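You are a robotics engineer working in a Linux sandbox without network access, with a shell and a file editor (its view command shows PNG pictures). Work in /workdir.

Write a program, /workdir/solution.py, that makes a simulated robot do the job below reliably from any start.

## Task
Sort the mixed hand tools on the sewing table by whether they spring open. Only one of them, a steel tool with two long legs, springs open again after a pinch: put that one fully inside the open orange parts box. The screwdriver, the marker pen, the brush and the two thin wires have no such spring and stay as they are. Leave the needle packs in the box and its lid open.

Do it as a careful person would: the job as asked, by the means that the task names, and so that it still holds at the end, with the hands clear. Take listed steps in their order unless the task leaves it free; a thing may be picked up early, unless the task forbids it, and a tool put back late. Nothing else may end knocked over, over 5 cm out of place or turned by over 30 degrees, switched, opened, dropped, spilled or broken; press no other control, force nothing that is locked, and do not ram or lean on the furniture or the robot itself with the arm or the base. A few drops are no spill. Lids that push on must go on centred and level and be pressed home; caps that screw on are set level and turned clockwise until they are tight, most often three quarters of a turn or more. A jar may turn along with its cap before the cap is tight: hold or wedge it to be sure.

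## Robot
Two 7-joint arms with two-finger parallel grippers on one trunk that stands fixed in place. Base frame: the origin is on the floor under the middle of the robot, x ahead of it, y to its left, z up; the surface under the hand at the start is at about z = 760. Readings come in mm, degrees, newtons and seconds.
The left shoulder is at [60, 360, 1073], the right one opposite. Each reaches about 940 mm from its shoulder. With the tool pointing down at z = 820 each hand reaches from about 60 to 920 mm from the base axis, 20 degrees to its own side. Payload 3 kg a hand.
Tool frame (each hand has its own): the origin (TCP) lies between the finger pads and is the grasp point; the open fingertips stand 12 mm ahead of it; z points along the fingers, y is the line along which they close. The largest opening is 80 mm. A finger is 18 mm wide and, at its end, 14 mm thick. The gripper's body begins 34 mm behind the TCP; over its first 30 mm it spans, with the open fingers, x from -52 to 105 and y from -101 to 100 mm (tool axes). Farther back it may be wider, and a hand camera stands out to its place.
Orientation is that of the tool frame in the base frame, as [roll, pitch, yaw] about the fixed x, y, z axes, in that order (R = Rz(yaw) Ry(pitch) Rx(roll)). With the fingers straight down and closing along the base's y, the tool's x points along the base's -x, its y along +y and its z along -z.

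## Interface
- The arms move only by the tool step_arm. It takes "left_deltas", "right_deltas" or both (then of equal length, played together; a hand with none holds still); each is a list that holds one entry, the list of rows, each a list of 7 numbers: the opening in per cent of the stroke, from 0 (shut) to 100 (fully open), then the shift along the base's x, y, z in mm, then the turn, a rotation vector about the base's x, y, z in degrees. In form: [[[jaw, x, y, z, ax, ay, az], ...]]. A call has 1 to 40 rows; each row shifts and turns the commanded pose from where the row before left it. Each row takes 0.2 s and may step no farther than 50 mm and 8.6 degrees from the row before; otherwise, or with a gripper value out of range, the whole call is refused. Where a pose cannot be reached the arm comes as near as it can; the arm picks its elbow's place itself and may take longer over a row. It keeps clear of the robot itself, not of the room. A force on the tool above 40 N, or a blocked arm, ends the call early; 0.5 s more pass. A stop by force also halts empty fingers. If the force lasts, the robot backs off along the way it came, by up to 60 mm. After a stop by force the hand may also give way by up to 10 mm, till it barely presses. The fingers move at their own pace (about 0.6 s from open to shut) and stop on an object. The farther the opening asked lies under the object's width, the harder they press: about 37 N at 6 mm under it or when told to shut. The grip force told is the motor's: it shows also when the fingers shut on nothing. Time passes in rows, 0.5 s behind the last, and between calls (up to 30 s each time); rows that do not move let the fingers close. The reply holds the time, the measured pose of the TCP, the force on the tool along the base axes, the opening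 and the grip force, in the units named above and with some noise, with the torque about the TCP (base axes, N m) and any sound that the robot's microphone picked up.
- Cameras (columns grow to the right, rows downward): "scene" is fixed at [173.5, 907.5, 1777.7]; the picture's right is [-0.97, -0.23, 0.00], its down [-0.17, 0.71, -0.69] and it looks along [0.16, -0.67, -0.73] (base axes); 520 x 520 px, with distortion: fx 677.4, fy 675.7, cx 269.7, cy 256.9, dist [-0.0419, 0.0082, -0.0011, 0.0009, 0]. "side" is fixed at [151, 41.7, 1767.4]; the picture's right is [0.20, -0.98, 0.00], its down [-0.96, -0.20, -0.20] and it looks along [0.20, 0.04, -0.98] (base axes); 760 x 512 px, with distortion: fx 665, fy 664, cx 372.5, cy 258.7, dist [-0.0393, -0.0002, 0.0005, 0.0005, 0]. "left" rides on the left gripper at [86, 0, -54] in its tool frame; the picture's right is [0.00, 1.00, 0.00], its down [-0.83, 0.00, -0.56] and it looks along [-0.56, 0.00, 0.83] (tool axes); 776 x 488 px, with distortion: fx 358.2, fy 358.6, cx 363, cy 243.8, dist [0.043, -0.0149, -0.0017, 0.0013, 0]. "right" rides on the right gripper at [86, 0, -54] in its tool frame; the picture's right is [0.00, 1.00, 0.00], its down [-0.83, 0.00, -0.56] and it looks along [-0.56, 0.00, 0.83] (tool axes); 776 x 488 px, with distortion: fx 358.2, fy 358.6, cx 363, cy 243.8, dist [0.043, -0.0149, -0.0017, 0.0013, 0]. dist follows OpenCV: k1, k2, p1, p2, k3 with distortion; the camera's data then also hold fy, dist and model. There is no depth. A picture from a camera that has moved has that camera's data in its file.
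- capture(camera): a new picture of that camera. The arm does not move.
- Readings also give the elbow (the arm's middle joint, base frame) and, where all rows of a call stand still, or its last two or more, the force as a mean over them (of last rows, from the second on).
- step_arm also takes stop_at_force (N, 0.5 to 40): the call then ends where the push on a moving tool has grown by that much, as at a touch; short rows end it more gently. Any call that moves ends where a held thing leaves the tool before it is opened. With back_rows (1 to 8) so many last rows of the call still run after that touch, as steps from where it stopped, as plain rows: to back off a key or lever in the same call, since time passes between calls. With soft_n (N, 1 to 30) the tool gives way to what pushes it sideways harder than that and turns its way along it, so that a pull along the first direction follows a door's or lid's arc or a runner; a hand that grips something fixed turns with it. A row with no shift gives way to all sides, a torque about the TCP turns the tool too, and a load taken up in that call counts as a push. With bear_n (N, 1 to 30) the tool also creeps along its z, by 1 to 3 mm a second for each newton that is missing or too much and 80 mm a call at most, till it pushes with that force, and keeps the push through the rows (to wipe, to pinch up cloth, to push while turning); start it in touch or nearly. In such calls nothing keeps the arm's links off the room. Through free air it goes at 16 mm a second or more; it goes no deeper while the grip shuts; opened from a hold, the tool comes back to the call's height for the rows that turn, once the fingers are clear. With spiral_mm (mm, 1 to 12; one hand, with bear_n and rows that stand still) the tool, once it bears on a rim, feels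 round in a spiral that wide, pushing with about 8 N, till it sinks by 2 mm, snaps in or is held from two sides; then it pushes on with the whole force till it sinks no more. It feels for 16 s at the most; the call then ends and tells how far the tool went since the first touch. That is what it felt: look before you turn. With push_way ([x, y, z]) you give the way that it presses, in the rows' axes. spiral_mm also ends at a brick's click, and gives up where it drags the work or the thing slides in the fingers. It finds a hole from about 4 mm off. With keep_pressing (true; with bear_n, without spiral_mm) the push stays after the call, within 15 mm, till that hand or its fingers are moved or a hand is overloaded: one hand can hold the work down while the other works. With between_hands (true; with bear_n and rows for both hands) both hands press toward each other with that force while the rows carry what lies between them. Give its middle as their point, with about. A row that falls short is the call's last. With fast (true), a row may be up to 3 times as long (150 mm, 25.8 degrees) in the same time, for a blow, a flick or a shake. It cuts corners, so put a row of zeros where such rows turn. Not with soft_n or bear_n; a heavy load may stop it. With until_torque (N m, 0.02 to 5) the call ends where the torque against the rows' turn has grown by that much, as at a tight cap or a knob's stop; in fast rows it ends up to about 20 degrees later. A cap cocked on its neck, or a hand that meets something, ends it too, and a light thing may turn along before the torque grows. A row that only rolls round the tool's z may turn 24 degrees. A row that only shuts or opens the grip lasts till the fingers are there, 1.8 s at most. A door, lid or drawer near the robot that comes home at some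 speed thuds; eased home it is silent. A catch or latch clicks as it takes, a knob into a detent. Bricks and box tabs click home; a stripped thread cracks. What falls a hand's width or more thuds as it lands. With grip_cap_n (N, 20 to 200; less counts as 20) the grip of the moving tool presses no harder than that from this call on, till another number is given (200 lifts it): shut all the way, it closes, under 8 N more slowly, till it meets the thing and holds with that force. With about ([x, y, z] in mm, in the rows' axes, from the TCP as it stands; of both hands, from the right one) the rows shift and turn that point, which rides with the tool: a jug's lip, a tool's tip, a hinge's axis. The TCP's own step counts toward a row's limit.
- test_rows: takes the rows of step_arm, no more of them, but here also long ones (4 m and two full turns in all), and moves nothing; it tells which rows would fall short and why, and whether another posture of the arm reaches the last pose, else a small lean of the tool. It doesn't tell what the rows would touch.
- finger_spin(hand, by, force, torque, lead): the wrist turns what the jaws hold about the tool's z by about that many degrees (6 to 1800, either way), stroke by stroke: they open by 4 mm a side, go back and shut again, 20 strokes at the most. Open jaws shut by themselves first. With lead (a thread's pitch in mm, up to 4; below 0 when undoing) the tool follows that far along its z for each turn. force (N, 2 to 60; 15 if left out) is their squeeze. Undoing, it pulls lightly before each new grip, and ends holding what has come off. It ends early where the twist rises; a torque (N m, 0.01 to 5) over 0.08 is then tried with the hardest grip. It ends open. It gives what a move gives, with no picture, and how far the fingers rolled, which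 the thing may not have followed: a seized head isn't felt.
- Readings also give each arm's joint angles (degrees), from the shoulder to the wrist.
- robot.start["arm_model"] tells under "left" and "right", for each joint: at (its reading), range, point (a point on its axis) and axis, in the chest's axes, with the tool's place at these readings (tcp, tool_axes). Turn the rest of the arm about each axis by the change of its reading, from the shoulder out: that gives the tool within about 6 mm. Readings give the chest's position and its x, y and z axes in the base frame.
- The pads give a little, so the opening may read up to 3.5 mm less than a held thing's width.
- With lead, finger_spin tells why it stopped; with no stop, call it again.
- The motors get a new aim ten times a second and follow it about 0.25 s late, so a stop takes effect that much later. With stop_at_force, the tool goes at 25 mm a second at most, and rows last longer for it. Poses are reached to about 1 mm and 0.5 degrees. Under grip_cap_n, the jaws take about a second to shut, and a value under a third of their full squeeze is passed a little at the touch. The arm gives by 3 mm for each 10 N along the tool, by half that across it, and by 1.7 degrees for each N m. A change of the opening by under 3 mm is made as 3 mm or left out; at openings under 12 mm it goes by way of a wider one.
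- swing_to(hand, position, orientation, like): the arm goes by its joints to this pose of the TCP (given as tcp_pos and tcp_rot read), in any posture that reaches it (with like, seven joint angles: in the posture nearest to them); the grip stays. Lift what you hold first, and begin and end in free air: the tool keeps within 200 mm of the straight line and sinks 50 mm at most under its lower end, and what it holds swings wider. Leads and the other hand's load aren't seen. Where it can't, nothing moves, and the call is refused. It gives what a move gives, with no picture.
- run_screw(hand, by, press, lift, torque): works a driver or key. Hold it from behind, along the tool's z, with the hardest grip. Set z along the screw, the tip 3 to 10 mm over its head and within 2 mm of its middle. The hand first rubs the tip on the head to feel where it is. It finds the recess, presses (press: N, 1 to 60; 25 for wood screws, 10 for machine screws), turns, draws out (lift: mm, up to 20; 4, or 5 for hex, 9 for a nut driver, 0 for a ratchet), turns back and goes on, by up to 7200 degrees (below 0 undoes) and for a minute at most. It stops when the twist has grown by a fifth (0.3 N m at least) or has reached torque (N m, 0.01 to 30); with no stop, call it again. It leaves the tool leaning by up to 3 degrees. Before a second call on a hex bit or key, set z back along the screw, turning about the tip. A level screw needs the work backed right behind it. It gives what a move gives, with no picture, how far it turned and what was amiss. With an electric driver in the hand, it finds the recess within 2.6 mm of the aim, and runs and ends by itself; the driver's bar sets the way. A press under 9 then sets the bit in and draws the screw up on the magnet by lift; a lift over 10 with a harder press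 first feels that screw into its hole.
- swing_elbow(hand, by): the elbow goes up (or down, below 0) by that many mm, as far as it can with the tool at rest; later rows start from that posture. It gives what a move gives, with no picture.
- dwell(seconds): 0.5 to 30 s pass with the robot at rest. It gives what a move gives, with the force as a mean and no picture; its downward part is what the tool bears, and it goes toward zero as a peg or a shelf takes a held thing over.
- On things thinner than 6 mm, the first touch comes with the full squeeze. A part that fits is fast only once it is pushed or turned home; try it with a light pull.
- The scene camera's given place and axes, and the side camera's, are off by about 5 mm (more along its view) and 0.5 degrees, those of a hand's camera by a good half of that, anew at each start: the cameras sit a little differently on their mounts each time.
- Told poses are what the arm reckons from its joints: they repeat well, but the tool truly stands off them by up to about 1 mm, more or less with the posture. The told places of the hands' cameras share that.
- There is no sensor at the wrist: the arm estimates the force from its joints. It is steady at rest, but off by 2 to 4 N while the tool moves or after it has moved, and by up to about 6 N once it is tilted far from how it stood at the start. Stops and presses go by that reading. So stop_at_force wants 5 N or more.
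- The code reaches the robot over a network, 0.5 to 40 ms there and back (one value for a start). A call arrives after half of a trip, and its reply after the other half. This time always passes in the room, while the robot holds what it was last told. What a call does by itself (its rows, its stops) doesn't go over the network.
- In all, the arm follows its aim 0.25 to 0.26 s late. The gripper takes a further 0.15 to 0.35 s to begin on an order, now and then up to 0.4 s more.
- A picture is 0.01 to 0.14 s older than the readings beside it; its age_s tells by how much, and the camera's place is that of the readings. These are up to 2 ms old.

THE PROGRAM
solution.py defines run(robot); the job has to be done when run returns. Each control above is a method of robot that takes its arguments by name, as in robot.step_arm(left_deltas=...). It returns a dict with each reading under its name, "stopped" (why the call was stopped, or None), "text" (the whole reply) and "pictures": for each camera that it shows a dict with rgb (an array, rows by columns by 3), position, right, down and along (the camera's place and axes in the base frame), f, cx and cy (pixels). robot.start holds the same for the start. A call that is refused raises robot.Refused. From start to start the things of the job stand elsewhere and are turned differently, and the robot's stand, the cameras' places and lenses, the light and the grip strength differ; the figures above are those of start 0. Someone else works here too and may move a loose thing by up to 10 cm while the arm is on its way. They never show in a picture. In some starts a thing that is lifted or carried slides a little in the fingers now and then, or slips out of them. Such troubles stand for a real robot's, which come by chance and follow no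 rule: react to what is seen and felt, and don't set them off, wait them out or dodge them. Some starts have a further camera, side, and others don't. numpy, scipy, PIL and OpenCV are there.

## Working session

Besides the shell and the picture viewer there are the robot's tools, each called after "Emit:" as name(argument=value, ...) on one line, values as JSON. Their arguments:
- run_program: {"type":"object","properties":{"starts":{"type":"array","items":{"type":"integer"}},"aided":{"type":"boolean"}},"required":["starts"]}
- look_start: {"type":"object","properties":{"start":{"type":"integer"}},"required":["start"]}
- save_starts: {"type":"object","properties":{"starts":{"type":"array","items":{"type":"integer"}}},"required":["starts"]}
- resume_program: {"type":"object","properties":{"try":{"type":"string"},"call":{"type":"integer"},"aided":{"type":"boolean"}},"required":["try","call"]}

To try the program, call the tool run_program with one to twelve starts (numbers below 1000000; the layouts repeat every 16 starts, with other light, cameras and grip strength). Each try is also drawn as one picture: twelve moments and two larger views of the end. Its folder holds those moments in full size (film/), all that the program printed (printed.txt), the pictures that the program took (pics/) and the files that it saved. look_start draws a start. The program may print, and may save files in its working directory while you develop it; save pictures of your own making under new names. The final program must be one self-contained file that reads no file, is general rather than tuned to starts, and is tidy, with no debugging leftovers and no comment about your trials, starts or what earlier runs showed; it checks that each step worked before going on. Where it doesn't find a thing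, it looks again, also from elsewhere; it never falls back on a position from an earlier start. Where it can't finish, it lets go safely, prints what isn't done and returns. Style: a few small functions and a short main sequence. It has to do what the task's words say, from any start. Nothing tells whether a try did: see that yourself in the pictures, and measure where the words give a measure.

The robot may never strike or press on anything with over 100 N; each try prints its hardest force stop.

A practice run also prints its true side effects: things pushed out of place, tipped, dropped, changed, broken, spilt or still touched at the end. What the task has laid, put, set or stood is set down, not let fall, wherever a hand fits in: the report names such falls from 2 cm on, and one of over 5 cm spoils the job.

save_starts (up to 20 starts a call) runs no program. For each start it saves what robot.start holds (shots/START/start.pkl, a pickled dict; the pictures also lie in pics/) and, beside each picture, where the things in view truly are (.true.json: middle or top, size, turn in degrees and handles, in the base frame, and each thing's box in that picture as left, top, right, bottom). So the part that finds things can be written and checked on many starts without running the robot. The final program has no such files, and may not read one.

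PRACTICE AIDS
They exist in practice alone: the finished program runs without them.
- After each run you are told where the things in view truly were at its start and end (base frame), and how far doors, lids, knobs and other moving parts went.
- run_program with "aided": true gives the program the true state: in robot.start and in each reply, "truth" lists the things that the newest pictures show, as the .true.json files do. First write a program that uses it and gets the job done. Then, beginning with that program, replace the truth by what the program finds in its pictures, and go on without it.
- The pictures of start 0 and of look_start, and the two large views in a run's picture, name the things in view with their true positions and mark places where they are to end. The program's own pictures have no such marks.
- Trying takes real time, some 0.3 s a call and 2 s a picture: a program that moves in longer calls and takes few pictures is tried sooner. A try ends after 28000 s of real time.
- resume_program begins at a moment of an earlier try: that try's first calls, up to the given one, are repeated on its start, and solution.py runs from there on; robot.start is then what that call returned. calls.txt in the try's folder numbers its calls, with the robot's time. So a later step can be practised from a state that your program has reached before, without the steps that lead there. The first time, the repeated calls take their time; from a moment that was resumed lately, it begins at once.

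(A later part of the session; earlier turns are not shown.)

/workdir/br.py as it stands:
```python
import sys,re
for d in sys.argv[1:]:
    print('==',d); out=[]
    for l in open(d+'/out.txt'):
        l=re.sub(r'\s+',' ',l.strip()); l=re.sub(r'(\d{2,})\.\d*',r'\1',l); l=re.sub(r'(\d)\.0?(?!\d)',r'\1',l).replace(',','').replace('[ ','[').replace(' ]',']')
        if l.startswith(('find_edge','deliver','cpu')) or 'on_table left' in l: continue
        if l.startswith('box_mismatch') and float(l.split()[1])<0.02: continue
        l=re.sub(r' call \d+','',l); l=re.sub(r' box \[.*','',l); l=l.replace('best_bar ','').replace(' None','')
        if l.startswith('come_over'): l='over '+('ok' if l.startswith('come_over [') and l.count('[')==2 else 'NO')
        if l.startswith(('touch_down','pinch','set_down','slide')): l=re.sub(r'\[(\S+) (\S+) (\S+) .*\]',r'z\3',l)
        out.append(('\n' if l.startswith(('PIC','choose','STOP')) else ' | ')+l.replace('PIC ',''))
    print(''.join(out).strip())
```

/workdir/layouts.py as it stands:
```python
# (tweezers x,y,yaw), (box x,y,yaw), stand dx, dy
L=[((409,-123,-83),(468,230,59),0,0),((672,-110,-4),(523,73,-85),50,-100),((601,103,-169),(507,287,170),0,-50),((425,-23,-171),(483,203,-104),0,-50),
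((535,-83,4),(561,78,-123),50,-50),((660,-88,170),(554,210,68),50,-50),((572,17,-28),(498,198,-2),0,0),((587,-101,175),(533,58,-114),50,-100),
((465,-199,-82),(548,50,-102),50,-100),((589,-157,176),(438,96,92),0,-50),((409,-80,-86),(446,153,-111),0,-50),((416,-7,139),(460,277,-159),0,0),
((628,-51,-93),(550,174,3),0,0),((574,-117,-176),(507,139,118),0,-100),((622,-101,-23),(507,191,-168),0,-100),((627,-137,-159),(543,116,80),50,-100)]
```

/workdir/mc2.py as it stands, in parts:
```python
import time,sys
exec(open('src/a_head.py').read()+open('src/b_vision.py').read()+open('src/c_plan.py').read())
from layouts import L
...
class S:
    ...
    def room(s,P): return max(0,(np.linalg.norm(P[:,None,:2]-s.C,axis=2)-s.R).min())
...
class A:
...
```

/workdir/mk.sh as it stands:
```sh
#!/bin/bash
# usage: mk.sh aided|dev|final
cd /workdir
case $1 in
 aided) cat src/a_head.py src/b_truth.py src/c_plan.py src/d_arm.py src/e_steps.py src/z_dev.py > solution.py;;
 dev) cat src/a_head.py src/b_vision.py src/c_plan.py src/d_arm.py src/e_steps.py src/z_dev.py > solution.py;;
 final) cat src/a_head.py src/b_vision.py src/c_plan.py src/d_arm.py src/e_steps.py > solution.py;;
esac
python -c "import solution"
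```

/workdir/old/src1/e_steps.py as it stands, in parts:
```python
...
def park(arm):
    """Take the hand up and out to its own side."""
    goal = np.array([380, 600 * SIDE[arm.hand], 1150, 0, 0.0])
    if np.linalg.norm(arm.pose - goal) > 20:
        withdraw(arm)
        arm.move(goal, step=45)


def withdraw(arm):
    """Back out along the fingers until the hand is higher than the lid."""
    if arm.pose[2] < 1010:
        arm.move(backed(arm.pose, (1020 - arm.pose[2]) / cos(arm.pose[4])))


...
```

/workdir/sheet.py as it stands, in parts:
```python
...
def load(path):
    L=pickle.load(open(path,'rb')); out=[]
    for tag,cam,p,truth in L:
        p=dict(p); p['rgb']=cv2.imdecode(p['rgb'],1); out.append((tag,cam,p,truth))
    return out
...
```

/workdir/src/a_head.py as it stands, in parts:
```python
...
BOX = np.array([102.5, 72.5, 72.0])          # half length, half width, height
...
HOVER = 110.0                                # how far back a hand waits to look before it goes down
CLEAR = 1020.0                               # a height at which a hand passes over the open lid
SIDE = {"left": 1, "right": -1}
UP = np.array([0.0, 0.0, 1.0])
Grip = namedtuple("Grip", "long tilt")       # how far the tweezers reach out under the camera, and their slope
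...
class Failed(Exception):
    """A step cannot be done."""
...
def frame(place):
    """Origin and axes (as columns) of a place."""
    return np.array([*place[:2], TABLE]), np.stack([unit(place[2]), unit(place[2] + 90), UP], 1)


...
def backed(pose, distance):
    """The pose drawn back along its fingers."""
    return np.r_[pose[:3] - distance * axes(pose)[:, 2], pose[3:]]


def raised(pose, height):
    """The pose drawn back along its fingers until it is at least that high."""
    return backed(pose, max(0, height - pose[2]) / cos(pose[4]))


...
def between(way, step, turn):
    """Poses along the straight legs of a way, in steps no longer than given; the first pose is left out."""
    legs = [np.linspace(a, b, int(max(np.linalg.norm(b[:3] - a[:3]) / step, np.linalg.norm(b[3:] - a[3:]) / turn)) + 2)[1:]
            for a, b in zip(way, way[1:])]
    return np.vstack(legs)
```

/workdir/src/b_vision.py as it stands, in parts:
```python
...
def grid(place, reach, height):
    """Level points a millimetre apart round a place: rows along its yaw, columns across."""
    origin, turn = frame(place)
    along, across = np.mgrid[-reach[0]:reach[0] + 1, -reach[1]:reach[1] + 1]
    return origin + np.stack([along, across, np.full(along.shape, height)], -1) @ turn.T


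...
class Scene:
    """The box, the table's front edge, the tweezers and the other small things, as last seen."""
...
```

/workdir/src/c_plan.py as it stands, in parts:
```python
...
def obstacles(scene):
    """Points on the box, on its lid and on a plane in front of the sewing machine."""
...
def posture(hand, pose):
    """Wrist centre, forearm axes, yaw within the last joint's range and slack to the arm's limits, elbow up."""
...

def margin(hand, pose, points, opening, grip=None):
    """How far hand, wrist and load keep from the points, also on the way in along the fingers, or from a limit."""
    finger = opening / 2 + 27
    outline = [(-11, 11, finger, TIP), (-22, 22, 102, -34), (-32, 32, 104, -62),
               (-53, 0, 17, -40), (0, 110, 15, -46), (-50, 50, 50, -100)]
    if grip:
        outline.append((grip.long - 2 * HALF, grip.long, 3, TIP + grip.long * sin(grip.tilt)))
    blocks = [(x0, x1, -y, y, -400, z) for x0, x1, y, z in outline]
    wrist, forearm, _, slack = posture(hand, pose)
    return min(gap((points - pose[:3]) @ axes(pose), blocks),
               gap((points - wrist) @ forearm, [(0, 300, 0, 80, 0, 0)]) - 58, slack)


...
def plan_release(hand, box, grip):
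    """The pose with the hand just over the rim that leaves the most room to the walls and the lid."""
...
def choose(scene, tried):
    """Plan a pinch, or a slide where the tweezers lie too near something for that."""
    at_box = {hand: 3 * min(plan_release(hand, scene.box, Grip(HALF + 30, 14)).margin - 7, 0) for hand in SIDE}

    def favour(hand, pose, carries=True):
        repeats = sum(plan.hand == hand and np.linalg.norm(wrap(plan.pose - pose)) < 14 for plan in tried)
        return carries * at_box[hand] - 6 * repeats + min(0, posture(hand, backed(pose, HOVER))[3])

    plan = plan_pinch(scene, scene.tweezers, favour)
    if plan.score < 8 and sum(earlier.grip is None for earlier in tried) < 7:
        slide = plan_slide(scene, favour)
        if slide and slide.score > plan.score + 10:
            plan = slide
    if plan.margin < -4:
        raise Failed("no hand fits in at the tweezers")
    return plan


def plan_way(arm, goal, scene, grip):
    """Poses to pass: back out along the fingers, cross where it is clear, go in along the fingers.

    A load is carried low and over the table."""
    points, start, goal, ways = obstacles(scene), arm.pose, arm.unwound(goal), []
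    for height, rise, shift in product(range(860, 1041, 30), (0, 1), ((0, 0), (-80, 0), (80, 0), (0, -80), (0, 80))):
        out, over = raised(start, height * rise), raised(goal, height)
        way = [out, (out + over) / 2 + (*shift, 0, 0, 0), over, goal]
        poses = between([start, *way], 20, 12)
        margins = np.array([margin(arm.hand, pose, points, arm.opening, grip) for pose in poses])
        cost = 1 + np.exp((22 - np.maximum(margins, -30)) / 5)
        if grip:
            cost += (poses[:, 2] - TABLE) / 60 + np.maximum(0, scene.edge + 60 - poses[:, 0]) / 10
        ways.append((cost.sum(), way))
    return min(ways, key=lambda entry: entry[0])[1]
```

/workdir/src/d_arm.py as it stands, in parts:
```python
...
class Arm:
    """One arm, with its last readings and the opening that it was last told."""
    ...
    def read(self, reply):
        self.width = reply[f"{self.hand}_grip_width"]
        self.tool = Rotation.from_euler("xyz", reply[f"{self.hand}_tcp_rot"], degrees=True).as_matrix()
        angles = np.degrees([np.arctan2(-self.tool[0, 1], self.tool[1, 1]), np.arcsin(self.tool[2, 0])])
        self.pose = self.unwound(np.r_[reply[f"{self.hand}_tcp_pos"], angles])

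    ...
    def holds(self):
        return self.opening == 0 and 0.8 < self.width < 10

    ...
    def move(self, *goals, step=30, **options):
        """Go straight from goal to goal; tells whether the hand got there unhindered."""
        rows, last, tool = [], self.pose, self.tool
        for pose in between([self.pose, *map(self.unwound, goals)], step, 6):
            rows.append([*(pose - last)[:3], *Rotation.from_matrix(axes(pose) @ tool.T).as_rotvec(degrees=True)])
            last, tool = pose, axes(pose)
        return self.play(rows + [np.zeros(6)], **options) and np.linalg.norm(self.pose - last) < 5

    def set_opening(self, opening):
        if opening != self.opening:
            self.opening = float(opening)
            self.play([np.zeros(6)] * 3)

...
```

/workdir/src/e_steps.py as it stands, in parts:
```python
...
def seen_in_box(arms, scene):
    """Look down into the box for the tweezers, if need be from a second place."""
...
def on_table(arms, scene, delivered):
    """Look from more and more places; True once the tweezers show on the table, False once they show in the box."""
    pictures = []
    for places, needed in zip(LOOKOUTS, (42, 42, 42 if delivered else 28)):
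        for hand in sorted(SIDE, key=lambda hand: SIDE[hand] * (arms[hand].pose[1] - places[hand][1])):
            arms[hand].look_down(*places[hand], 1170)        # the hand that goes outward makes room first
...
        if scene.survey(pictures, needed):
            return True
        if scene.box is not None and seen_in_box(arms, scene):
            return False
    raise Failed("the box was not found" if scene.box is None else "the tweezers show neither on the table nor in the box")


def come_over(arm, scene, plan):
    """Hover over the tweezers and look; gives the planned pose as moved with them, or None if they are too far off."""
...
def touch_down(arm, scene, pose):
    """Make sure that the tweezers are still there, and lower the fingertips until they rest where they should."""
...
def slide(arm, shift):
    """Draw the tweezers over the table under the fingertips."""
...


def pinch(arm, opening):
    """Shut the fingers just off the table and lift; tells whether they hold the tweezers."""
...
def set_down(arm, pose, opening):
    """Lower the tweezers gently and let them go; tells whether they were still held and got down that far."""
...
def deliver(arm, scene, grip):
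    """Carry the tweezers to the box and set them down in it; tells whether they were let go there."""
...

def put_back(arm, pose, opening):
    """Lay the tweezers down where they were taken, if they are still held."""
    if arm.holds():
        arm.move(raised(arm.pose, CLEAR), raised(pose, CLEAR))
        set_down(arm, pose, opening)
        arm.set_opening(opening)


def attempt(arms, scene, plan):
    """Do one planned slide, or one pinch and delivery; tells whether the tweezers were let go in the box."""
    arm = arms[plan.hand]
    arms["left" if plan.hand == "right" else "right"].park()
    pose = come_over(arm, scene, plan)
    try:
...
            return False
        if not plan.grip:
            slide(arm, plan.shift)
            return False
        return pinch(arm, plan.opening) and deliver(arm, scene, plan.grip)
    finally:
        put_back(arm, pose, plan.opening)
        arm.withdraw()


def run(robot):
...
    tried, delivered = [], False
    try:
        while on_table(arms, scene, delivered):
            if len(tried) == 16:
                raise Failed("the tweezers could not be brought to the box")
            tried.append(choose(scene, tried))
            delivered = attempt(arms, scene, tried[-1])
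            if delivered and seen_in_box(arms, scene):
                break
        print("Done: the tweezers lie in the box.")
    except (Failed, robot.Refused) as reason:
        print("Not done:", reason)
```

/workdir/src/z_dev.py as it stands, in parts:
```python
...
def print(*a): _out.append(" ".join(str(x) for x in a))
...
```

```bash
cd /workdir && python br.py runs/014_start55 runs/014_start71 runs/014_start87 runs/014_start62 runs/014_start61 | sed 's/find_box \[[^]]*\] | //; s/on_table right/T/; s/come_over [a-z]*/H/; s/touch_down [lr][a-z]*/D/; s/TRUE //'
```

```text
== runs/014_start55
5 T [586 -101 764] 175 0 | (69 [583 -93 176])
choose s-4 m5 right [632 -91 781 476 -15] o0 [-0 -80 0]
6 H [586 -101 764] 175 0 | (78 [589 -100 174]) | (49 [587 -100 173]) | over ok
7 D [586 -101 764] 175 0 | (76 [590 -99 173]) | (46 [587 -100 174]) | touch_down True z781 w 0 | slide z773 w 0
9 T [586 -107 762] 178 90 | (44 [578 -98 0])
choose s9 m8 right [638 -101 781 458 -15] o0 [-0 -80 0]
10 H [586 -107 762] 178 90 | (71 [589 -113 179]) | (51 [587 -110 178]) | over ok
11 D [586 -107 762] 178 90 | (71 [589 -111 178]) | (44 [588 -110 176]) | touch_down True z777 w 0 | slide z773 w 0
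13 T [588 -136 762] 172 90 | (42 [581 -128 176])
choose s26 m30 right [528 -122 782 296 35] o0 [-0 -45 0]
14 H [588 -136 762] 172 90 | box_mismatch 0.02 | (48 [574 -127 176]) | (36 [580 -133 175]) | over ok
15 D [588 -136 762] 172 90 | (16 [583 -141 163]) | touch_down False z818 w 0
17 T [588 -136 762] 172 90 | (40 [581 -128 176])
18 seen_in_box left [588 -136 762] 172 90 | (-4.88 [540 53 245])
19 seen_in_box left [588 -136 762] 172 90 | (-4.83 [539 52 248]) | seen_in_box False
21 T [588 -136 762] 172 90 | (57 [580 -128 176])
choose s33 m25 right [604 -130 781 475 -15] o0 [-0 -45 0]
22 H [588 -136 762] 172 90 | (72 [590 -142 175]) | (50 [588 -139 171]) | over ok
23 D [588 -136 762] 172 90 | (63 [590 -143 169]) | (41 [575 -138 167]) | touch_down False z825 w 0
25 T [588 -136 762] 172 90 | (46 [581 -128 176])
choose s48 m26 right [586 -134 781 471 -15] o0 [-0 -80 0]
26 H [588 -136 762] 172 90 | (73 [589 -143 175]) | (52 [586 -140 171]) | over ok
27 D [588 -136 762] 172 90 | (61 [588 -144 171]) | (43 [587 -143 168]) | touch_down True z778 w 0 | slide z778 w 0
29 T [588 -214 762] 172 90 | (56 [578 -208 176])
choose s25 m28 left [545 -206 773 536 14] o34 (98 14)
30 H [588 -214 762] 172 90 | box_mismatch 0.02 | (65 [578 -208 178]) | (27 [587 -212 173]) | over ok
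31 D [588 -214 762] 172 90 | (71 [577 -209 175]) | (25 [578 -211 175]) | touch_down True z773 w 33 | pinch True z812 w 7
32 deliver left [529 57 891] -160 89 | set_down True z802 w 13
33 seen_in_box left [531 56 773] -160 90 | (31 [528 53 380]) | seen_in_box True | Done: the tweezers lie in the box.
== runs/014_start71
5 T [586 -101 764] 175 0 | (75 [584 -91 176])
choose s5 m5 right [633 -89 781 476 -15] o0 [-0 -80 0]
6 H [586 -101 764] 175 0 | (80 [584 -101 176]) | (51 [583 -103 175]) | over ok
7 D [522 -105 764] 165 0 | (56 [552 -107 169]) | (41 [546 -108 173]) | touch_down False z825 w 0
9 T [513 -106 764] 163 0 | (73 [510 -96 164])
choose s25 m19 right [509 -94 782 284 35] o0 [40 -69 0]
10 H [513 -106 764] 163 0 | (79 [514 -99 166]) | (47 [514 -99 165]) | over ok
11 D [513 -106 764] 163 0 | (49 [509 -102 161]) | (28 [511 -100 164]) | touch_down True z781 w 0 | slide z782 w 0
13 T [552 -169 764] 162 0 | (72 [549 -159 164])
choose s22 m28 right [580 -169 773 329 14] o41 (98 14)
14 H [552 -169 764] 162 0 | (74 [555 -161 162]) | (49 [554 -163 161]) | over ok
15 D [552 -169 764] 162 0 | (69 [553 -160 161]) | (47 [553 -163 161]) | touch_down True z773 w 40 | pinch True z812 w 2.2
STOP 43 right stopped in row 7 (right hand): the held thing left the tool; the commanded pose is now the measured one [621 -198 980] [179 -13 151] F [-0.3 -3.8 0.5] J [6.6 16 7.4 108 8 64 38] w 0
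17 T [569 -162 762] 141 90 | (62 [567 -151 140])
choose s25 m45 right [592 -173 773 320 14] o34 (98 14)
18 H [569 -162 762] 141 90 | (69 [571 -156 142]) | (38 [572 -151 141]) | over ok
19 D [569 -162 762] 141 90 | (68 [572 -155 141]) | (42 [572 -155 138]) | touch_down True z773 w 34 | pinch True z812 w 7
20 deliver right [528 60 893] 20 90 | box_mismatch 0.03 | set_down True z802 w 14
21 seen_in_box left [529 46 773] 13 80 | (30 [527 44 371]) | seen_in_box True | Done: the tweezers lie in the box.
== runs/014_start87
5 T [586 -101 764] 175 0 | (74 [587 -99 176])
choose s8 m7 right [636 -97 781 476 -15] o0 [-0 -80 0]
6 H [586 -101 764] 175 0 | (79 [594 -99 174]) | (52 [592 -99 175]) | over NO
8 T [586 -101 764] 175 0 | (73 [586 -99 176])
choose s5 m8 right [642 -98 781 460 -15] o0 [-0 -80 0]
9 H [586 -101 764] 175 0 | (79 [593 -101 175]) | (53 [592 -102 174]) | over ok
10 D [586 -101 764] 175 0 | (77 [593 -101 174]) | (47 [591 -101 175]) | touch_down True z774 w 0 | slide z774 w 0
12 T [606 -165 764] 127 0 | (73 [607 -168 124])
choose s25 m26 right [626 -195 773 304 14] o34 (98 14)
13 H [606 -165 764] 127 0 | (67 [607 -166 124]) | (35 [602 -162 129]) | over ok
14 D [606 -165 764] 127 0 | (70 [605 -164 125]) | (40 [604 -164 125]) | touch_down True z774 w 33 | pinch True z813 w 2.6
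15 deliver right [531 59 893] 18 16 | set_down True z803 w 14
16 seen_in_box left [526 64 773] 25 90 | (24 [524 63 383]) | seen_in_box True | Done: the tweezers lie in the box.
== runs/014_start62
5 T [622 -101 764] -23 0 | (70 [613 -98 156])
choose s22 m26 right [584 -86 772 516 7] o34 (98 7)
6 H [622 -101 764] -23 0 | (63 [619 -98 154]) | (35 [622 -101 158]) | over ok
7 D [602 -151 764] 38 0 | (0.04 [619 -115 170]) | touch_down False z817 w 33
9 T [602 -151 764] 38 0 | (74 [598 -151 36])
choose s25 m52 left [571 -170 773 216 14] o34 (98 14)
10 H [602 -151 764] 38 0 | (68 [599 -155 36]) | (45 [600 -154 36]) | over ok
11 D [602 -151 764] 38 0 | (69 [599 -155 36]) | (45 [599 -155 36]) | touch_down True z773 w 34 | pinch True z813 w 2.2
STOP 28 left stopped in row 9 (left hand): the held thing left the tool; the commanded pose is now the measured one [519 -187 1040] [-180 -13 33] F [-0.6 1.2 -1.3] J [31 34 30 78 -31 73 -80] w 0
13 T [589 -176 762] 22 90 | (55 [580 -166 24])
choose s25 m55 left [550 -179 773 204 14] o34 (98 14)
14 H [589 -176 762] 22 90 | (62 [587 -174 20]) | (36 [587 -177 21]) | over ok
15 D [589 -176 762] 22 90 | (68 [586 -178 21]) | (38 [587 -177 22]) | touch_down True z773 w 33 | pinch True z812 w 7
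16 deliver left [506 192 891] -33 90 | set_down True z802 w 14
17 seen_in_box left [499 187 774] -39 80 | (29 [497 187 320]) | seen_in_box True | Done: the tweezers lie in the box.
== runs/014_start61
5 T [574 -117 764] -176 0 | (74 [570 -115 4])
choose s22 m39 left [601 -113 772 364 7] o34 (98 7)
6 H [574 -117 764] -176 0 | (64 [570 -113 4]) | (44 [573 -116 4]) | over ok
7 D [574 -117 764] -176 0 | (63 [571 -114 4]) | (46 [573 -115 5]) | touch_down True z772 w 33 | pinch True z812 w 2.5
STOP 16 left stopped in row 4 (left hand): the held thing left the tool; the commanded pose is now the measured one [620 -112 910] [-179 -6.7 -176] F [-0.6 -1.7 0.9] J [31 46 11 71 -3.8 66 45] w 0
9 T [559 -112 764] -174 0 | (74 [556 -111 8])
choose s22 m31 left [587 -106 772 368 7] o34 (98 7)
10 H [559 -112 764] -174 0 | (65 [554 -109 8]) | (43 [558 -110 7]) | over ok
11 D [559 -112 764] -174 0 | (64 [553 -109 7]) | (45 [557 -109 6]) | touch_down True z773 w 33 | pinch True z813 w 2.5
12 deliver left [517 134 904] 161 1 | set_down True z805 w 14
13 seen_in_box left [500 135 775] 164 0 | (21 [501 130 168]) | seen_in_box True | Done: the tweezers lie in the box.
```

```bash
cd /workdir && python - <<'EOF'
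e=open('src/e_steps.py').read()
i=e.index("def put_back")
e=e[:i]+'''def put_back(arm, pose, opening):
    """Lay the tweezers down where they were taken."""
    arm.move(raised(arm.pose, CLEAR), raised(pose, CLEAR))
    set_down(arm, pose, opening)
    arm.set_opening(opening)


def attempt(arm, scene, plan):
    """Do one planned slide, or one pinch and delivery; tells whether the tweezers were let go in the box."""
    pose = come_over(arm, scene, plan)
    try:
        if pose is None or not touch_down(arm, scene, pose):
            return False
        if plan.grip:
            return pinch(arm, plan.opening) and deliver(arm, scene, plan.grip)
        slide(arm, plan.shift)
        return False
    finally:
        if plan.grip and arm.holds():
            put_back(arm, pose, plan.opening)
        arm.withdraw()


def run(robot):
    arms, scene = {hand: Arm(robot, hand) for hand in SIDE}, Scene()
    tried, delivered = [], False
    try:
        while on_table(arms, scene, delivered):
            plan = choose(scene, tried)
            tried.append(plan)
            arms["left" if plan.hand == "right" else "right"].park()
            delivered = attempt(arms[plan.hand], scene, plan)
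            if delivered and seen_in_box(arms, scene):
                break
        print("Done: the tweezers lie in the box.")
    except (Failed, robot.Refused) as reason:
        print(f"Not done: the tweezers are not known to lie in the box ({reason}).")
'''
e=e.replace('"the tweezers show neither on the table nor in the box"','"they show neither on the table nor in the box"')
open('src/e_steps.py','w').write(e)
c=open('src/c_plan.py').read()
c=c.replace('''    at_box = {hand''','''    if len(tried) == ATTEMPTS:
        raise Failed("no attempt to bring them there worked")
    at_box = {hand''').replace("for earlier in tried) < 7:","for earlier in tried) < ATTEMPTS / 2:").replace("no hand fits in at the tweezers","no hand fits in where they lie")
open('src/c_plan.py','w').write(c)
h=open('src/a_head.py').read()
h=h.replace('''SIDE = {"left"''','''ATTEMPTS = 24
SIDE = {"left"''')
open('src/a_head.py','w').write(h)
EOF
./mk.sh dev; cat > mc4.py <<'EOF'
from mc2 import *
import sys
rng=np.random.default_rng(int(sys.argv[1]))
def wmin(a,goal,sc,grip):
    w=plan_way(a,goal,sc,grip); P=between([a.pose,*w],10,5); pts=obstacles(sc)
    return min(margin(a.hand,p,pts,a.opening,grip) for p in P)
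for n in range(int(sys.argv[2])):
    dx,dy=rng.choice([0,50]),rng.choice([0,-50,-100])
    while True:
        box=np.array([rng.uniform(435,555)+dx*0.5,rng.uniform(130,340)+dy,rng.uniform(-180,180)])
        t=np.array([rng.uniform(405,650)+dx,rng.uniform(-140,170)+dy,rng.uniform(-180,180)])
        sc=S(t,box,dx,dy); body=grid(t,(68,0),0)[::8,0]
        inside=(abs((body-frame(sc.box)[0])@frame(sc.box)[1])[:,:2]<BOX[:2]+15).all(1).any()
        if not inside and sc.room(body)>2 and body[:,0].min()>sc.edge-10 and body[:,0].max()<sc.edge+340: break
    tried=[]; s=f"{dx},{dy} b{box} t{t}"; worst=99
    try:
        for k in range(6):
            p=choose(sc,tried); tried.append(p); w=wmin(A(p.hand,np.array([540,30+180*SIDE[p.hand],1170,0,20.]),p.opening),backed(p.pose,HOVER),sc,None)
            s+=f" | {'P' if p.grip else 'S'}{p.hand[0]} s{p.score:.0f} m{p.margin:.0f} w{w:.0f}"; worst=min(worst,p.margin,w)
            if p.grip: break
            sc.tweezers=sc.tweezers+p.shift*0.85
        else: raise Failed
        r=plan_release(p.hand,sc.box,p.grip); w=wmin(A(p.hand,backed(p.pose,40),0),backed(r.pose,HOVER),sc,p.grip); s+=f" | R m{r.margin:.0f} w{w:.0f}"; worst=min(worst,r.margin+3,w)
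    except Failed: s+=' FAILED'; worst=-99
    print(round(worst),len(tried),s,flush=True)
EOF
export OMP_NUM_THREADS=1 OPENBLAS_NUM_THREADS=1; (timeout 560 python mc4.py 1 70 > v/m1.txt & timeout 560 python mc4.py 2 70 > v/m2.txt; wait); cat v/m1.txt v/m2.txt | wc -l; cat v/m1.txt v/m2.txt | awk '{print $2}' | sort | uniq -c; cat v/m1.txt v/m2.txt | sort -n | head -14 | tr -s ' '
```

```text
140
      1 0
    111 1
     24 2
      2 3
      2 4
-99 0 0,-100 b[ 525. 74. -140.] t[ 630. 36. -140.] FAILED
-12 4 0,-50 b[ 463. 115. -136.] t[604. 23. -43.] | Sl s-40 m2 w-1 | Sl s15 m11 w4 | Sl s38 m30 w19 | Pl s15 m15 w12 | R m8 w-12
-10 4 0,0 b[ 481. 134. -151.] t[458. -11. -13.] | Sl s-34 m4 w25 | Sl s14 m25 w30 | Sl s29 m19 w23 | Pl s11 m11 w8 | R m8 w-10
-5 1 0,-50 b[549. 110. 162.] t[481. -59. 118.] | Pl s22 m27 w20 | R m8 w-5
-3 2 0,-50 b[448. 92. 173.] t[ 514. -91. -162.] | Sl s-4 m21 w28 | Pr s14 m17 w5 | R m8 w-3
-3 2 50,-100 b[ 501. 133. -155.] t[ 531. -15. -142.] | Sl s32 m18 w24 | Pr s18 m18 w6 | R m8 w-3
-3 2 50,-50 b[462. 184. 170.] t[525. 42. -21.] | Sl s23 m22 w30 | Pl s16 m25 w26 | R m8 w-3
-2 1 50,-100 b[546. 192. 131.] t[ 570. 12. -140.] | Pr s13 m19 w-2 | R m8 w-2
-2 2 0,-50 b[ 461. 175. -127.] t[ 631. 11. -146.] | Sl s30 m25 w14 | Pr s14 m18 w-2 | R m8 w-2
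4 1 50,-100 b[ 564. 197. -161.] t[ 694. -49. -149.] | Pl s18 m24 w36 | R m8 w4
4 1 50,0 b[537. 211. 175.] t[554. -47. 113.] | Pl s25 m71 w26 | R m8 w4
4 3 0,-50 b[468. 140. 161.] t[641. 10. -80.] | Sl s-6 m4 w9 | Sl s45 m28 w9 | Pr s25 m28 w31 | R m8 w29
5 1 0,-50 b[548. 117. 120.] t[ 530. -172. -104.] | Pr s18 m27 w39 | R m4 w5
6 1 50,-50 b[534. 186. 157.] t[639. -12. 42.] | Pr s11 m21 w15 | R m8 w6
```

```bash
cd /workdir && cat > t8.py <<'EOF'
from mc2 import *
for dx,dy,box,t in [(0,-50,(463,115,-136),(604,23,-43)),(0,-50,(549,110,162),(481,-59,118)),(0,-50,(448,92,173),(514,-91,-162)),(50,-100,(546,192,131),(570,12,-140)),(50,-50,(462,184,170),(525,42,-21)),(0,-100,(507,191,-168),(602,-151,38))]:
    sc=S(t,box,dx,dy); tried=[]
    for k in range(6):
        p=choose(sc,tried); tried.append(p)
        if p.grip: break
        sc.tweezers=sc.tweezers+p.shift*0.85
    r=plan_release(p.hand,sc.box,p.grip); a=A(p.hand,backed(p.pose,40),0); g=Grip(p.grip.long,p.grip.tilt+15)
    w=plan_way(a,backed(r.pose,HOVER),sc,g); P=between([a.pose,*w],10,5); pts=obstacles(sc)
    m=np.array([margin(a.hand,q,pts,0,g) for q in P]); k=m.argmin()
    print(p.hand,a.pose,*w[:3],'min',round(m[k]),P[k],'slack',round(posture(a.hand,P[k])[3]),'nomachine',round(margin(a.hand,P[k],pts[:642],0,g)),'noload',round(margin(a.hand,P[k],pts,0)))
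EOF
python t8.py | tr -s ' '
```

```text
left [ 548. -157. 812. -43. 14.] [ 573. -180. 950. -43. 14.] [ 423. -32. 950. -112. 7.] [ 433. 117. 950. -181. 0.] min -12 [ 573. -180. 950. -43. 14.] slack -12 nomachine -12 noload -12
left [ 504. -103. 811. -62. 22.] [ 531. -152. 950. -62. 22.] [643. -9. 950. -17. 15.] [594. 135. 950. 27. 8.] min -6 [601. -62. 950. -34. 18.] slack 33 nomachine -6 noload -6
right [ 475. -145. 812. 213. 14.] [ 427. -176. 1040. 213. 14.] [ 429. -30. 1040. 170. 7.] [ 431. 116. 1040. 128. 0.] min -3 [ 469. -149. 841. 213. 14.] slack -3 nomachine -3 noload -3
right [532. -20. 811. 220. 22.] [489. -56. 950. 220. 22.] [623. 67. 950. 108. 15.] [598. 190. 950. -4. 8.] min -2 [512. -37. 876. 220. 22.] slack -2 nomachine -2 noload -2
left [565. -52. 811. -51. 22.] [601. -95. 950. -51. 22.] [632. 60. 950. -8. 15.] [504. 215. 950. 35. 8.] min -4 [601. -95. 950. -51. 22.] slack -4 nomachine -4 noload -4
left [ 568. -177. 812. -142. 14.] [ 524. -212. 1040. -142. 14.] [ 503. 78. 1040. -178. 7.] [ 483. 208. 1040. -213. 0.] min 10 [ 505. 49. 1040. -174. 8.] slack 66 nomachine 10 noload 61
```

```bash
cd /workdir && python - <<'EOF'
c=open('src/c_plan.py').read()
c=c.replace('''def margin(hand, pose, points, opening, grip=None):
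    """How far hand, wrist and load keep from the points, also on the way in along the fingers, or from a limit."""''','''def margin(hand, pose, points, opening, grip=None, stretch=0):
    """How far hand, wrist and load keep from the points, also on the way in along the fingers, or from a limit."""''')
c=c.replace("- 58, slack)","- 58, slack + stretch)")
c=c.replace("margin(arm.hand, pose, points, arm.opening, grip) for pose in poses","margin(arm.hand, pose, points, arm.opening, grip, stretch=18) for pose in poses").replace("range(860, 1041, 30), (0, 1)","range(860, 1071, 30), (0, 1)")
open('src/c_plan.py','w').write(c)
EOF
python t8.py | tr -s ' ' | sed 's/.*min/min/'; ./mk.sh dev; cat >> solution.py <<'EOF'
# forced paths: first survey only succeeds at the third lookouts, first delivery raises a box alarm
_sv=Scene.survey; _cnt={'s':0,'b':0}
def _survey(s,pictures,needed):
    r=_sv(s,pictures,needed); _cnt['s']+=1
    return r and _cnt['s']>2
Scene.survey=_survey
_bm=Scene.box_moved
def _moved(s,p):
    r=_bm(s,p)
    if p['opening']>0.8 and p['opening']<10 and not _cnt['b']: _cnt['b']=1; return True
    return r
Scene.box_moved=_moved
EOF
```

```text
min -24 [ 579. -185. 980. -43. 14.] slack -24 nomachine -24 noload -24
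min -8 [ 536. -163. 980. -62. 22.] slack -8 nomachine -8 noload -8
min -3 [ 469. -149. 841. 213. 14.] slack -3 nomachine -3 noload -3
min -8 [602. 190. 980. -4. 8.] slack -8 nomachine -8 noload -8
min -4 [601. -95. 950. -51. 22.] slack -4 nomachine -4 noload -4
min 10 [ 505. 49. 1040. -174. 8.] slack 66 nomachine 10 noload 61
```

Emit:
run_program(starts=[64,69], aided=true)

```text
start 64: the program ran to its end; ended at 176 s after 77 calls; force stops 0; side effects: none; picture: runs/015_start64/film.png
truly, at the start (base frame, mm): tweezers middle [409.0, -123.0, 764.0], turned -83.0 degrees; parts box middle [468.0, 230.0, 796.0], turned 59.0 degrees; parts box lid middle [379.0, 284.0, 901.0], turned to 115.0 degrees (shut 0.0, open 115.0); lamp head middle [802.0, -22.0, 1086.0], turned to 0.0 degrees (shut -50.0, open 50.0); right needle tension knob middle [808.0, -131.0, 937.0], turned to 0.0 degrees (shut -120.0, open 120.0); left needle tension knob middle [808.0, -99.0, 937.0], turned to 0.0 degrees (shut -120.0, open 120.0); needle pack middle [491.0, 274.0, 767.0], turned 79.0 degrees; upper looper tension knob middle [808.0, -163.0, 937.0], turned to 0.0 degrees (shut -120.0, open 120.0); needle pack middle [468.0, 230.0, 767.0], turned 71.0 degrees; lower looper tension knob middle [808.0, -195.0, 937.0], turned to 0.0 degrees (shut -120.0, open 120.0); needle pack middle [445.0, 185.0, 767.0], turned 63.0 degrees; lamp neck middle [897.0, -132.0, 1052.0], turned to 0.0 degrees (shut -25.0, open 70.0); machine thread middle [858.0, -285.0, 1065.0]; needle magnet middle [854.0, -265.0, 988.0], turned -70.0 degrees; machine thread middle [892.0, -257.0, 1065.0]; machine thread middle [930.0, -197.0, 1075.0]
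truly, at the end (base frame, mm): tweezers middle [471.0, 236.0, 775.0], turned 14.0 degrees; parts box middle [468.0, 230.0, 796.0], turned 59.0 degrees; parts box lid middle [379.0, 284.0, 901.0], turned to 115.0 degrees (shut 0.0, open 115.0); tweezers arm middle [470.0, 230.0, 775.0], turned to -0.0 degrees (shut 0.0, open 4.0); needle pack middle [468.0, 230.0, 767.0], turned 71.0 degrees; needle pack middle [491.0, 274.0, 767.0], turned 79.0 degrees; needle pack middle [445.0, 185.0, 767.0], turned 63.0 degrees; lamp head middle [802.0, -22.0, 1086.0], turned to 0.0 degrees (shut -50.0, open 50.0); collar middle [783.0, 81.0, 802.0], its own corners [[768.0, 107.0, 761.0], [751.0, 36.0, 771.0], [818.0, 34.0, 826.0], [838.0, 124.0, 763.0]], 67% lying open
truly, parts that move: parts box lid turns from 0 (shut) to 115 (open) degrees: 115 at the start, 115 to 115 on the way, 115 at the end; lamp head turns from -50 (shut) to 50 (open) degrees: 0 at the start, 0 to 0 on the way, 0 at the end; right needle tension knob turns from -120 (shut) to 120 (open) degrees: 0 at the start, 0 to 0 on the way, 0 at the end; left needle tension knob turns from -120 (shut) to 120 (open) degrees: 0 at the start, 0 to 0 on the way, 0 at the end; upper looper tension knob turns from -120 (shut) to 120 (open) degrees: 0 at the start, 0 to 0 on the way, 0 at the end; lower looper tension knob turns from -120 (shut) to 120 (open) degrees: 0 at the start, 0 to 0 on the way, 0 at the end; lamp neck turns from -25 (shut) to 70 (open) degrees: 0 at the start, 0 to 0 on the way, 0 at the end; foot pressure screw turns from -180 (shut) to 180 (open) degrees: 0 at the start, 0 to 0 on the way, 0 at the end

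start 69: the program ran to its end; ended at 213 s after 95 calls; force stops 1, the hardest at 40 N; side effects: none; picture: runs/015_start69/film.png
truly, at the start (base frame, mm): tweezers middle [660.0, -88.0, 764.0], turned 170.0 degrees; parts box middle [554.0, 210.0, 796.0], turned 68.0 degrees; parts box lid middle [457.0, 248.0, 901.0], turned to 115.0 degrees (shut 0.0, open 115.0); needle pack middle [554.0, 210.0, 767.0], turned 80.0 degrees; needle pack middle [569.0, 258.0, 767.0], turned 88.0 degrees; needle pack middle [539.0, 162.0, 767.0], turned 72.0 degrees; lamp head middle [852.0, -72.0, 1086.0], turned to 0.0 degrees (shut -50.0, open 50.0); lower looper tension knob middle [858.0, -245.0, 937.0], turned to 0.0 degrees (shut -120.0, open 120.0); machine thread middle [908.0, -335.0, 1065.0]; upper looper tension knob middle [858.0, -213.0, 937.0], turned to 0.0 degrees (shut -120.0, open 120.0); right needle tension knob middle [858.0, -181.0, 937.0], turned to 0.0 degrees (shut -120.0, open 120.0); left needle tension knob middle [858.0, -149.0, 937.0], turned to 0.0 degrees (shut -120.0, open 120.0); needle magnet middle [904.0, -315.0, 988.0], turned -70.0 degrees; machine thread middle [942.0, -307.0, 1065.0]; lamp neck middle [947.0, -182.0, 1052.0], turned to 0.0 degrees (shut -25.0, open 70.0); threading wire middle [631.0, -202.0, 762.0], turned -90.0 degrees
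truly, at the end (base frame, mm): tweezers middle [554.0, 223.0, 773.0], turned -162.0 degrees; parts box middle [554.0, 210.0, 796.0], turned 68.0 degrees; parts box lid middle [457.0, 248.0, 901.0], turned to 115.0 degrees (shut 0.0, open 115.0); tweezers arm middle [557.0, 225.0, 779.0], turned to -0.0 degrees (shut 0.0, open 4.0); needle pack middle [554.0, 210.0, 767.0], turned 80.0 degrees; needle pack middle [569.0, 258.0, 767.0], turned 88.0 degrees; needle pack middle [539.0, 162.0, 767.0], turned 72.0 degrees; lamp head middle [852.0, -72.0, 1086.0], turned to 0.0 degrees (shut -50.0, open 50.0); collar middle [833.0, 31.0, 802.0], its own corners [[818.0, 57.0, 761.0], [801.0, -14.0, 771.0], [868.0, -16.0, 826.0], [888.0, 74.0, 763.0]], 67% lying open; shirt front piece middle [865.0, 230.0, 763.0], its own corners [[741.0, 349.0, 763.0], [775.0, 117.0, 763.0], [1031.0, 167.0, 761.0], [927.0, 322.0, 765.0]], 100% lying open
truly, parts that move: parts box lid turns from 0 (shut) to 115 (open) degrees: 115 at the start, 115 to 115 on the way, 115 at the end; lamp head turns from -50 (shut) to 50 (open) degrees: 0 at the start, 0 to 0 on the way, 0 at the end; lower looper tension knob turns from -120 (shut) to 120 (open) degrees: 0 at the start, 0 to 0 on the way, 0 at the end; upper looper tension knob turns from -120 (shut) to 120 (open) degrees: 0 at the start, 0 to 0 on the way, 0 at the end; right needle tension knob turns from -120 (shut) to 120 (open) degrees: 0 at the start, 0 to 0 on the way, 0 at the end; left needle tension knob turns from -120 (shut) to 120 (open) degrees: 0 at the start, 0 to 0 on the way, 0 at the end; lamp neck turns from -25 (shut) to 70 (open) degrees: 0 at the start, 0 to 0 on the way, 0 at the end; tweezers arm turns from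 0 (shut) to 4 (open) degrees: -0 at the start, -0 to 4.3 on the way, -0 at the end
```

```bash
cd /workdir && python br.py runs/015_start69 | sed 's/on_table right/T/; s/come_over [a-z]*/H/; s/touch_down [lr][a-z]*/D/; s/TRUE //'; python br.py runs/015_start64 | grep -E "deliver|STOP|on_table"; python - <<'EOF'
import pickle
M=pickle.load(open('/workdir/runs/015_start69/moves.pkl','rb'))
for i,(n,k,r) in enumerate(M):
    h='left' if 'left_deltas' in k else 'right'
    if r['stopped'] and '40 N' in r['stopped']:
        print(' | '.join(f"z{M[j][2][h+'_tcp_pos'][2]:.1f} F{M[j][2][h+'_ft_force'][2]:.0f} w{M[j][2][h+'_grip_width']:.1f} {'S' if M[j][2]['stopped'] else ''}" for j in range(i-2,i+2)))
EOF
```

```text
== runs/015_start69
5 T [660 -88 764] 170 0 | find_box [553 208 68] | (72 [660 -83 168])
6 seen_in_box left [660 -88 764] 170 0 | (-3.30 [546 213 242])
7 seen_in_box left [660 -88 764] 170 0 | (-3.67 [540 210 68]) | seen_in_box False
9 T [660 -88 764] 170 0 | find_box [553 208 68] | (72 [660 -83 168])
10 seen_in_box left [660 -88 764] 170 0 | (-3.08 [545 213 242])
11 seen_in_box left [660 -88 764] 170 0 | (-3.41 [541 210 68]) | seen_in_box False
13 T [660 -88 764] 170 0 | find_box [552 208 68] | (73 [659 -83 168])
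choose s25 m29 left [628 -76 773 528 14] o34 (98 14)
14 H [660 -88 764] 170 0 | (67 [658 -85 168]) | (39 [660 -85 168]) | over ok
15 D [600 -118 764] 133 0 | (-33 [630 -115 180]) | touch_down False z817 w 33
17 T [592 -122 764] 125 0 | find_box [553 208 68] | (75 [593 -118 124])
choose s25 m41 right [611 -146 773 304 14] o34 (98 14)
18 H [592 -122 764] 125 0 | (72 [599 -121 124]) | (44 [597 -124 124]) | over ok
19 D [592 -122 764] 125 0 | (69 [598 -122 124]) | (43 [598 -122 124]) | touch_down True z775 w 33 | pinch True z813 w 2.2
STOP 46 right stopped in row 5 (right hand): the held thing left the tool; the commanded pose is now the measured one [612 -103 849] [179 -10 144] F [-2.7 -1.9 -0.5] J [15 30 8.3 109 6.8 45 52] w 0
21 T [577 -98 764] 137 0 | find_box [553 208 68] | (76 [578 -93 136])
choose s25 m44 right [602 -116 773 316 14] o34 (98 14)
22 H [577 -98 764] 137 0 | (75 [585 -101 136]) | (47 [583 -98 136]) | over ok
23 D [577 -98 764] 137 0 | (70 [585 -101 136]) | (45 [585 -101 136]) | touch_down True z775 w 33 | pinch True z814 w 2.2
24 deliver right [549 205 891] -158 14
STOP 66 right stopped in row 16 (right hand): the held thing left the tool; the commanded pose is now the measured one [643 -123 1019] [-179 -12 143] F [-0.9 0.1 -1.2] J [15 20 4.1 96 9.5 69 52] w 0 | set_down False z775 w 0
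26 T [573 -55 762] 148 90 | find_box [553 208 68] | (68 [570 -52 148])
choose s25 m47 left [598 -70 773 328 14] o34 (98 14)
27 H [573 -55 762] 148 90 | (66 [571 -59 148]) | (28 [568 -56 149]) | over ok
28 D [573 -55 762] 148 90 | (60 [569 -52 153]) | (28 [568 -56 149]) | touch_down True z774 w 34 | pinch True z813 w 7
29 deliver left [556 209 894] -156 91 | set_down True z802 w 14
30 seen_in_box left [554 223 773] -162 81 | (30 [552 221 197]) | seen_in_box True | Done: the tweezers lie in the box.
5 on_table right TRUE [409 -123 764] -83 0 | find_box [466 232 59] | (70 [405 -115 96])
9 on_table right TRUE [409 -123 764] -83 0 | find_box [467 231 58] | (69 [405 -114 96])
13 on_table right TRUE [409 -123 764] -83 0 | find_box [467 231 58] | (69 [405 -114 96])
16 deliver right TRUE [461 227 893] -168 14 | set_down True z774 w 26
18 on_table right TRUE [407 -123 764] -81 0 | find_box [466 233 59] | (69 [404 -112 100])
22 on_table right TRUE [401 -197 764] -78 0 | find_box [467 233 59] | (67 [398 -193 100])
25 deliver left TRUE [469 231 894] 13 13 | set_down True z801 w 14
z1019.7 F-1 w0.0 S | z816.9 F-1 w0.0  | z775.1 F-2 w0.0 S | z775.1 F-1 w33.9 
```

```bash
cd /workdir && python - <<'EOF'
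import pickle
M=pickle.load(open('/workdir/runs/015_start69/moves.pkl','rb'))
for i,(n,k,r) in enumerate(M):
    if r['stopped'] and '40 N' in r['stopped']: print(r['stopped'],{a:b for a,b in k.items() if 'deltas' not in a})
e=open('src/e_steps.py').read()
e=e.replace('''    arm.move(raised(arm.pose, CLEAR), raised(pose, CLEAR))
    set_down(arm, pose, opening)
    arm.set_opening(opening)
''','''    if arm.move(raised(arm.pose, CLEAR), raised(pose, CLEAR), backed(pose, HOVER)):
        set_down(arm, backed(pose, 3), opening)
    arm.set_opening(opening)
''')
open('src/e_steps.py','w').write(e)
EOF
./mk.sh final; wc -l solution.py; sed -n '/^# -* the job/,$p' solution.py
```

```text
stopped in row 13 (right hand): the force on the tool passed its limit at 40 N (the readings are from after the stop); the commanded pose is now the measured one {'stop_at_force': 6}
708 solution.py
# ---------------------------------------------------------------- the job

LOOKOUTS = ({"left": (540, 210), "right": (540, -150)},
            {"left": (560, 440), "right": (480, 30)},
            {"left": (600, 250), "right": (600, -220)})


def seen_in_box(arms, scene):
    """Look down into the box for the tweezers, if need be from a second place."""
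    arms["right"].park()
    for dx, dy in ((25, 0), (10, 40)):
        arms["left"].look_down(scene.box[0] + dx, scene.box[1] + dy, 1080)
        if shows_in_box(arms["left"].picture(), scene.box) > 6:
            return True
    return False


def on_table(arms, scene, delivered):
    """Look from more and more places; True once the tweezers show on the table, False once they show in the box."""
    pictures = []
    for places, needed in zip(LOOKOUTS, (42, 42, 42 if delivered else 28)):
        for hand in sorted(SIDE, key=lambda hand: SIDE[hand] * (arms[hand].pose[1] - places[hand][1])):
            arms[hand].look_down(*places[hand], 1170)        # the hand that goes outward makes room first
        pictures += [arm.picture() for arm in arms.values()]
        if scene.survey(pictures, needed):
            return True
        if scene.box is not None and seen_in_box(arms, scene):
            return False
    raise Failed("the box was not found" if scene.box is None else "they show neither on the table nor in the box")


def come_over(arm, scene, plan):
    """Hover over the tweezers and look; gives the planned pose as moved with them, or None if they are too far off."""
    arm.set_opening(plan.opening)
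    if not arm.move(*plan_way(arm, backed(plan.pose, HOVER), scene, None)):
        return None
    picture, planned = arm.picture(), scene.tweezers
    seen = None if scene.box_moved(picture) else scene.look(picture, pull=0.02)
    if seen is None:
        return None
    scene.tweezers = seen
    (old, old_axes), (new, new_axes) = frame(planned), frame(seen)
    pose = np.r_[new + new_axes @ ((plan.pose[:3] - old) @ old_axes), plan.pose[3] + seen[2] - planned[2], plan.pose[4]]
    clear = margin(arm.hand, pose, obstacles(scene), plan.opening, plan.grip)
    return pose if apart(seen, planned) < 25 and clear > min(plan.margin - 2, 6) else None


def touch_down(arm, scene, pose):
    """Make sure that the tweezers are still there, and lower the fingertips until they rest where they should."""
    if not arm.move(backed(pose, HOVER), backed(pose, 45)):
        return False
    seen = scene.look(arm.picture(), pull=0.15)
    if seen is None or apart(seen, scene.tweezers) > 16 or not arm.move(backed(pose, 20), step=15):
        return False
    arm.move(backed(pose, -8), step=3, stop_at_force=6)
    return arm.pose[2] < pose[2] + 4


def slide(arm, shift):
    """Draw the tweezers over the table under the fingertips."""
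    arm.move(arm.pose + np.r_[shift, 0, 0], step=5, bear_n=5, push_way=[0, 0, -1])


def pinch(arm, opening):
    """Shut the fingers just off the table and lift; tells whether they hold the tweezers."""
    arm.move(backed(arm.pose, 0.5))
    arm.set_opening(0)
    if arm.holds():
        arm.move(backed(arm.pose, 40), step=15)
    if not arm.holds():
        arm.set_opening(opening)
    return arm.holds()


def set_down(arm, pose, opening):
    """Lower the tweezers gently and let them go; tells whether they were still held and got down that far."""
    if arm.move(backed(pose, 45), step=15):
        arm.move(pose, step=4, stop_at_force=6)
    if not arm.holds() or np.linalg.norm(arm.pose[:3] - pose[:3]) > 12:
        return False
    arm.set_opening(opening)
    return True


def deliver(arm, scene, grip):
    """Carry the tweezers to the box and set them down in it; tells whether they were let go there."""
    plan, drooping = plan_release(arm.hand, scene.box, grip), Grip(grip.long, grip.tilt + 15)
    for _ in range(2):
        if arm.holds() and arm.move(*plan_way(arm, backed(plan.pose, HOVER), scene, drooping)):
            return not scene.box_moved(arm.picture()) and set_down(arm, plan.pose, plan.opening)
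    return False


def put_back(arm, pose, opening):
    """Lay the tweezers down where they were taken."""
    if arm.move(raised(arm.pose, CLEAR), raised(pose, CLEAR), backed(pose, HOVER)):
        set_down(arm, backed(pose, 3), opening)
    arm.set_opening(opening)


def attempt(arm, scene, plan):
    """Do one planned slide, or one pinch and delivery; tells whether the tweezers were let go in the box."""
    pose = come_over(arm, scene, plan)
    try:
        if pose is None or not touch_down(arm, scene, pose):
            return False
        if plan.grip:
            return pinch(arm, plan.opening) and deliver(arm, scene, plan.grip)
        slide(arm, plan.shift)
        return False
    finally:
        if plan.grip and arm.holds():
            put_back(arm, pose, plan.opening)
        arm.withdraw()


def run(robot):
    arms, scene = {hand: Arm(robot, hand) for hand in SIDE}, Scene()
    tried, delivered = [], False
    try:
        while on_table(arms, scene, delivered):
            plan = choose(scene, tried)
            tried.append(plan)
            arms["left" if plan.hand == "right" else "right"].park()
            delivered = attempt(arms[plan.hand], scene, plan)
            if delivered and seen_in_box(arms, scene):
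                break
        print("Done: the tweezers lie in the box.")
    except (Failed, robot.Refused) as reason:
        print(f"Not done: the tweezers are not known to lie in the box ({reason}).")
```

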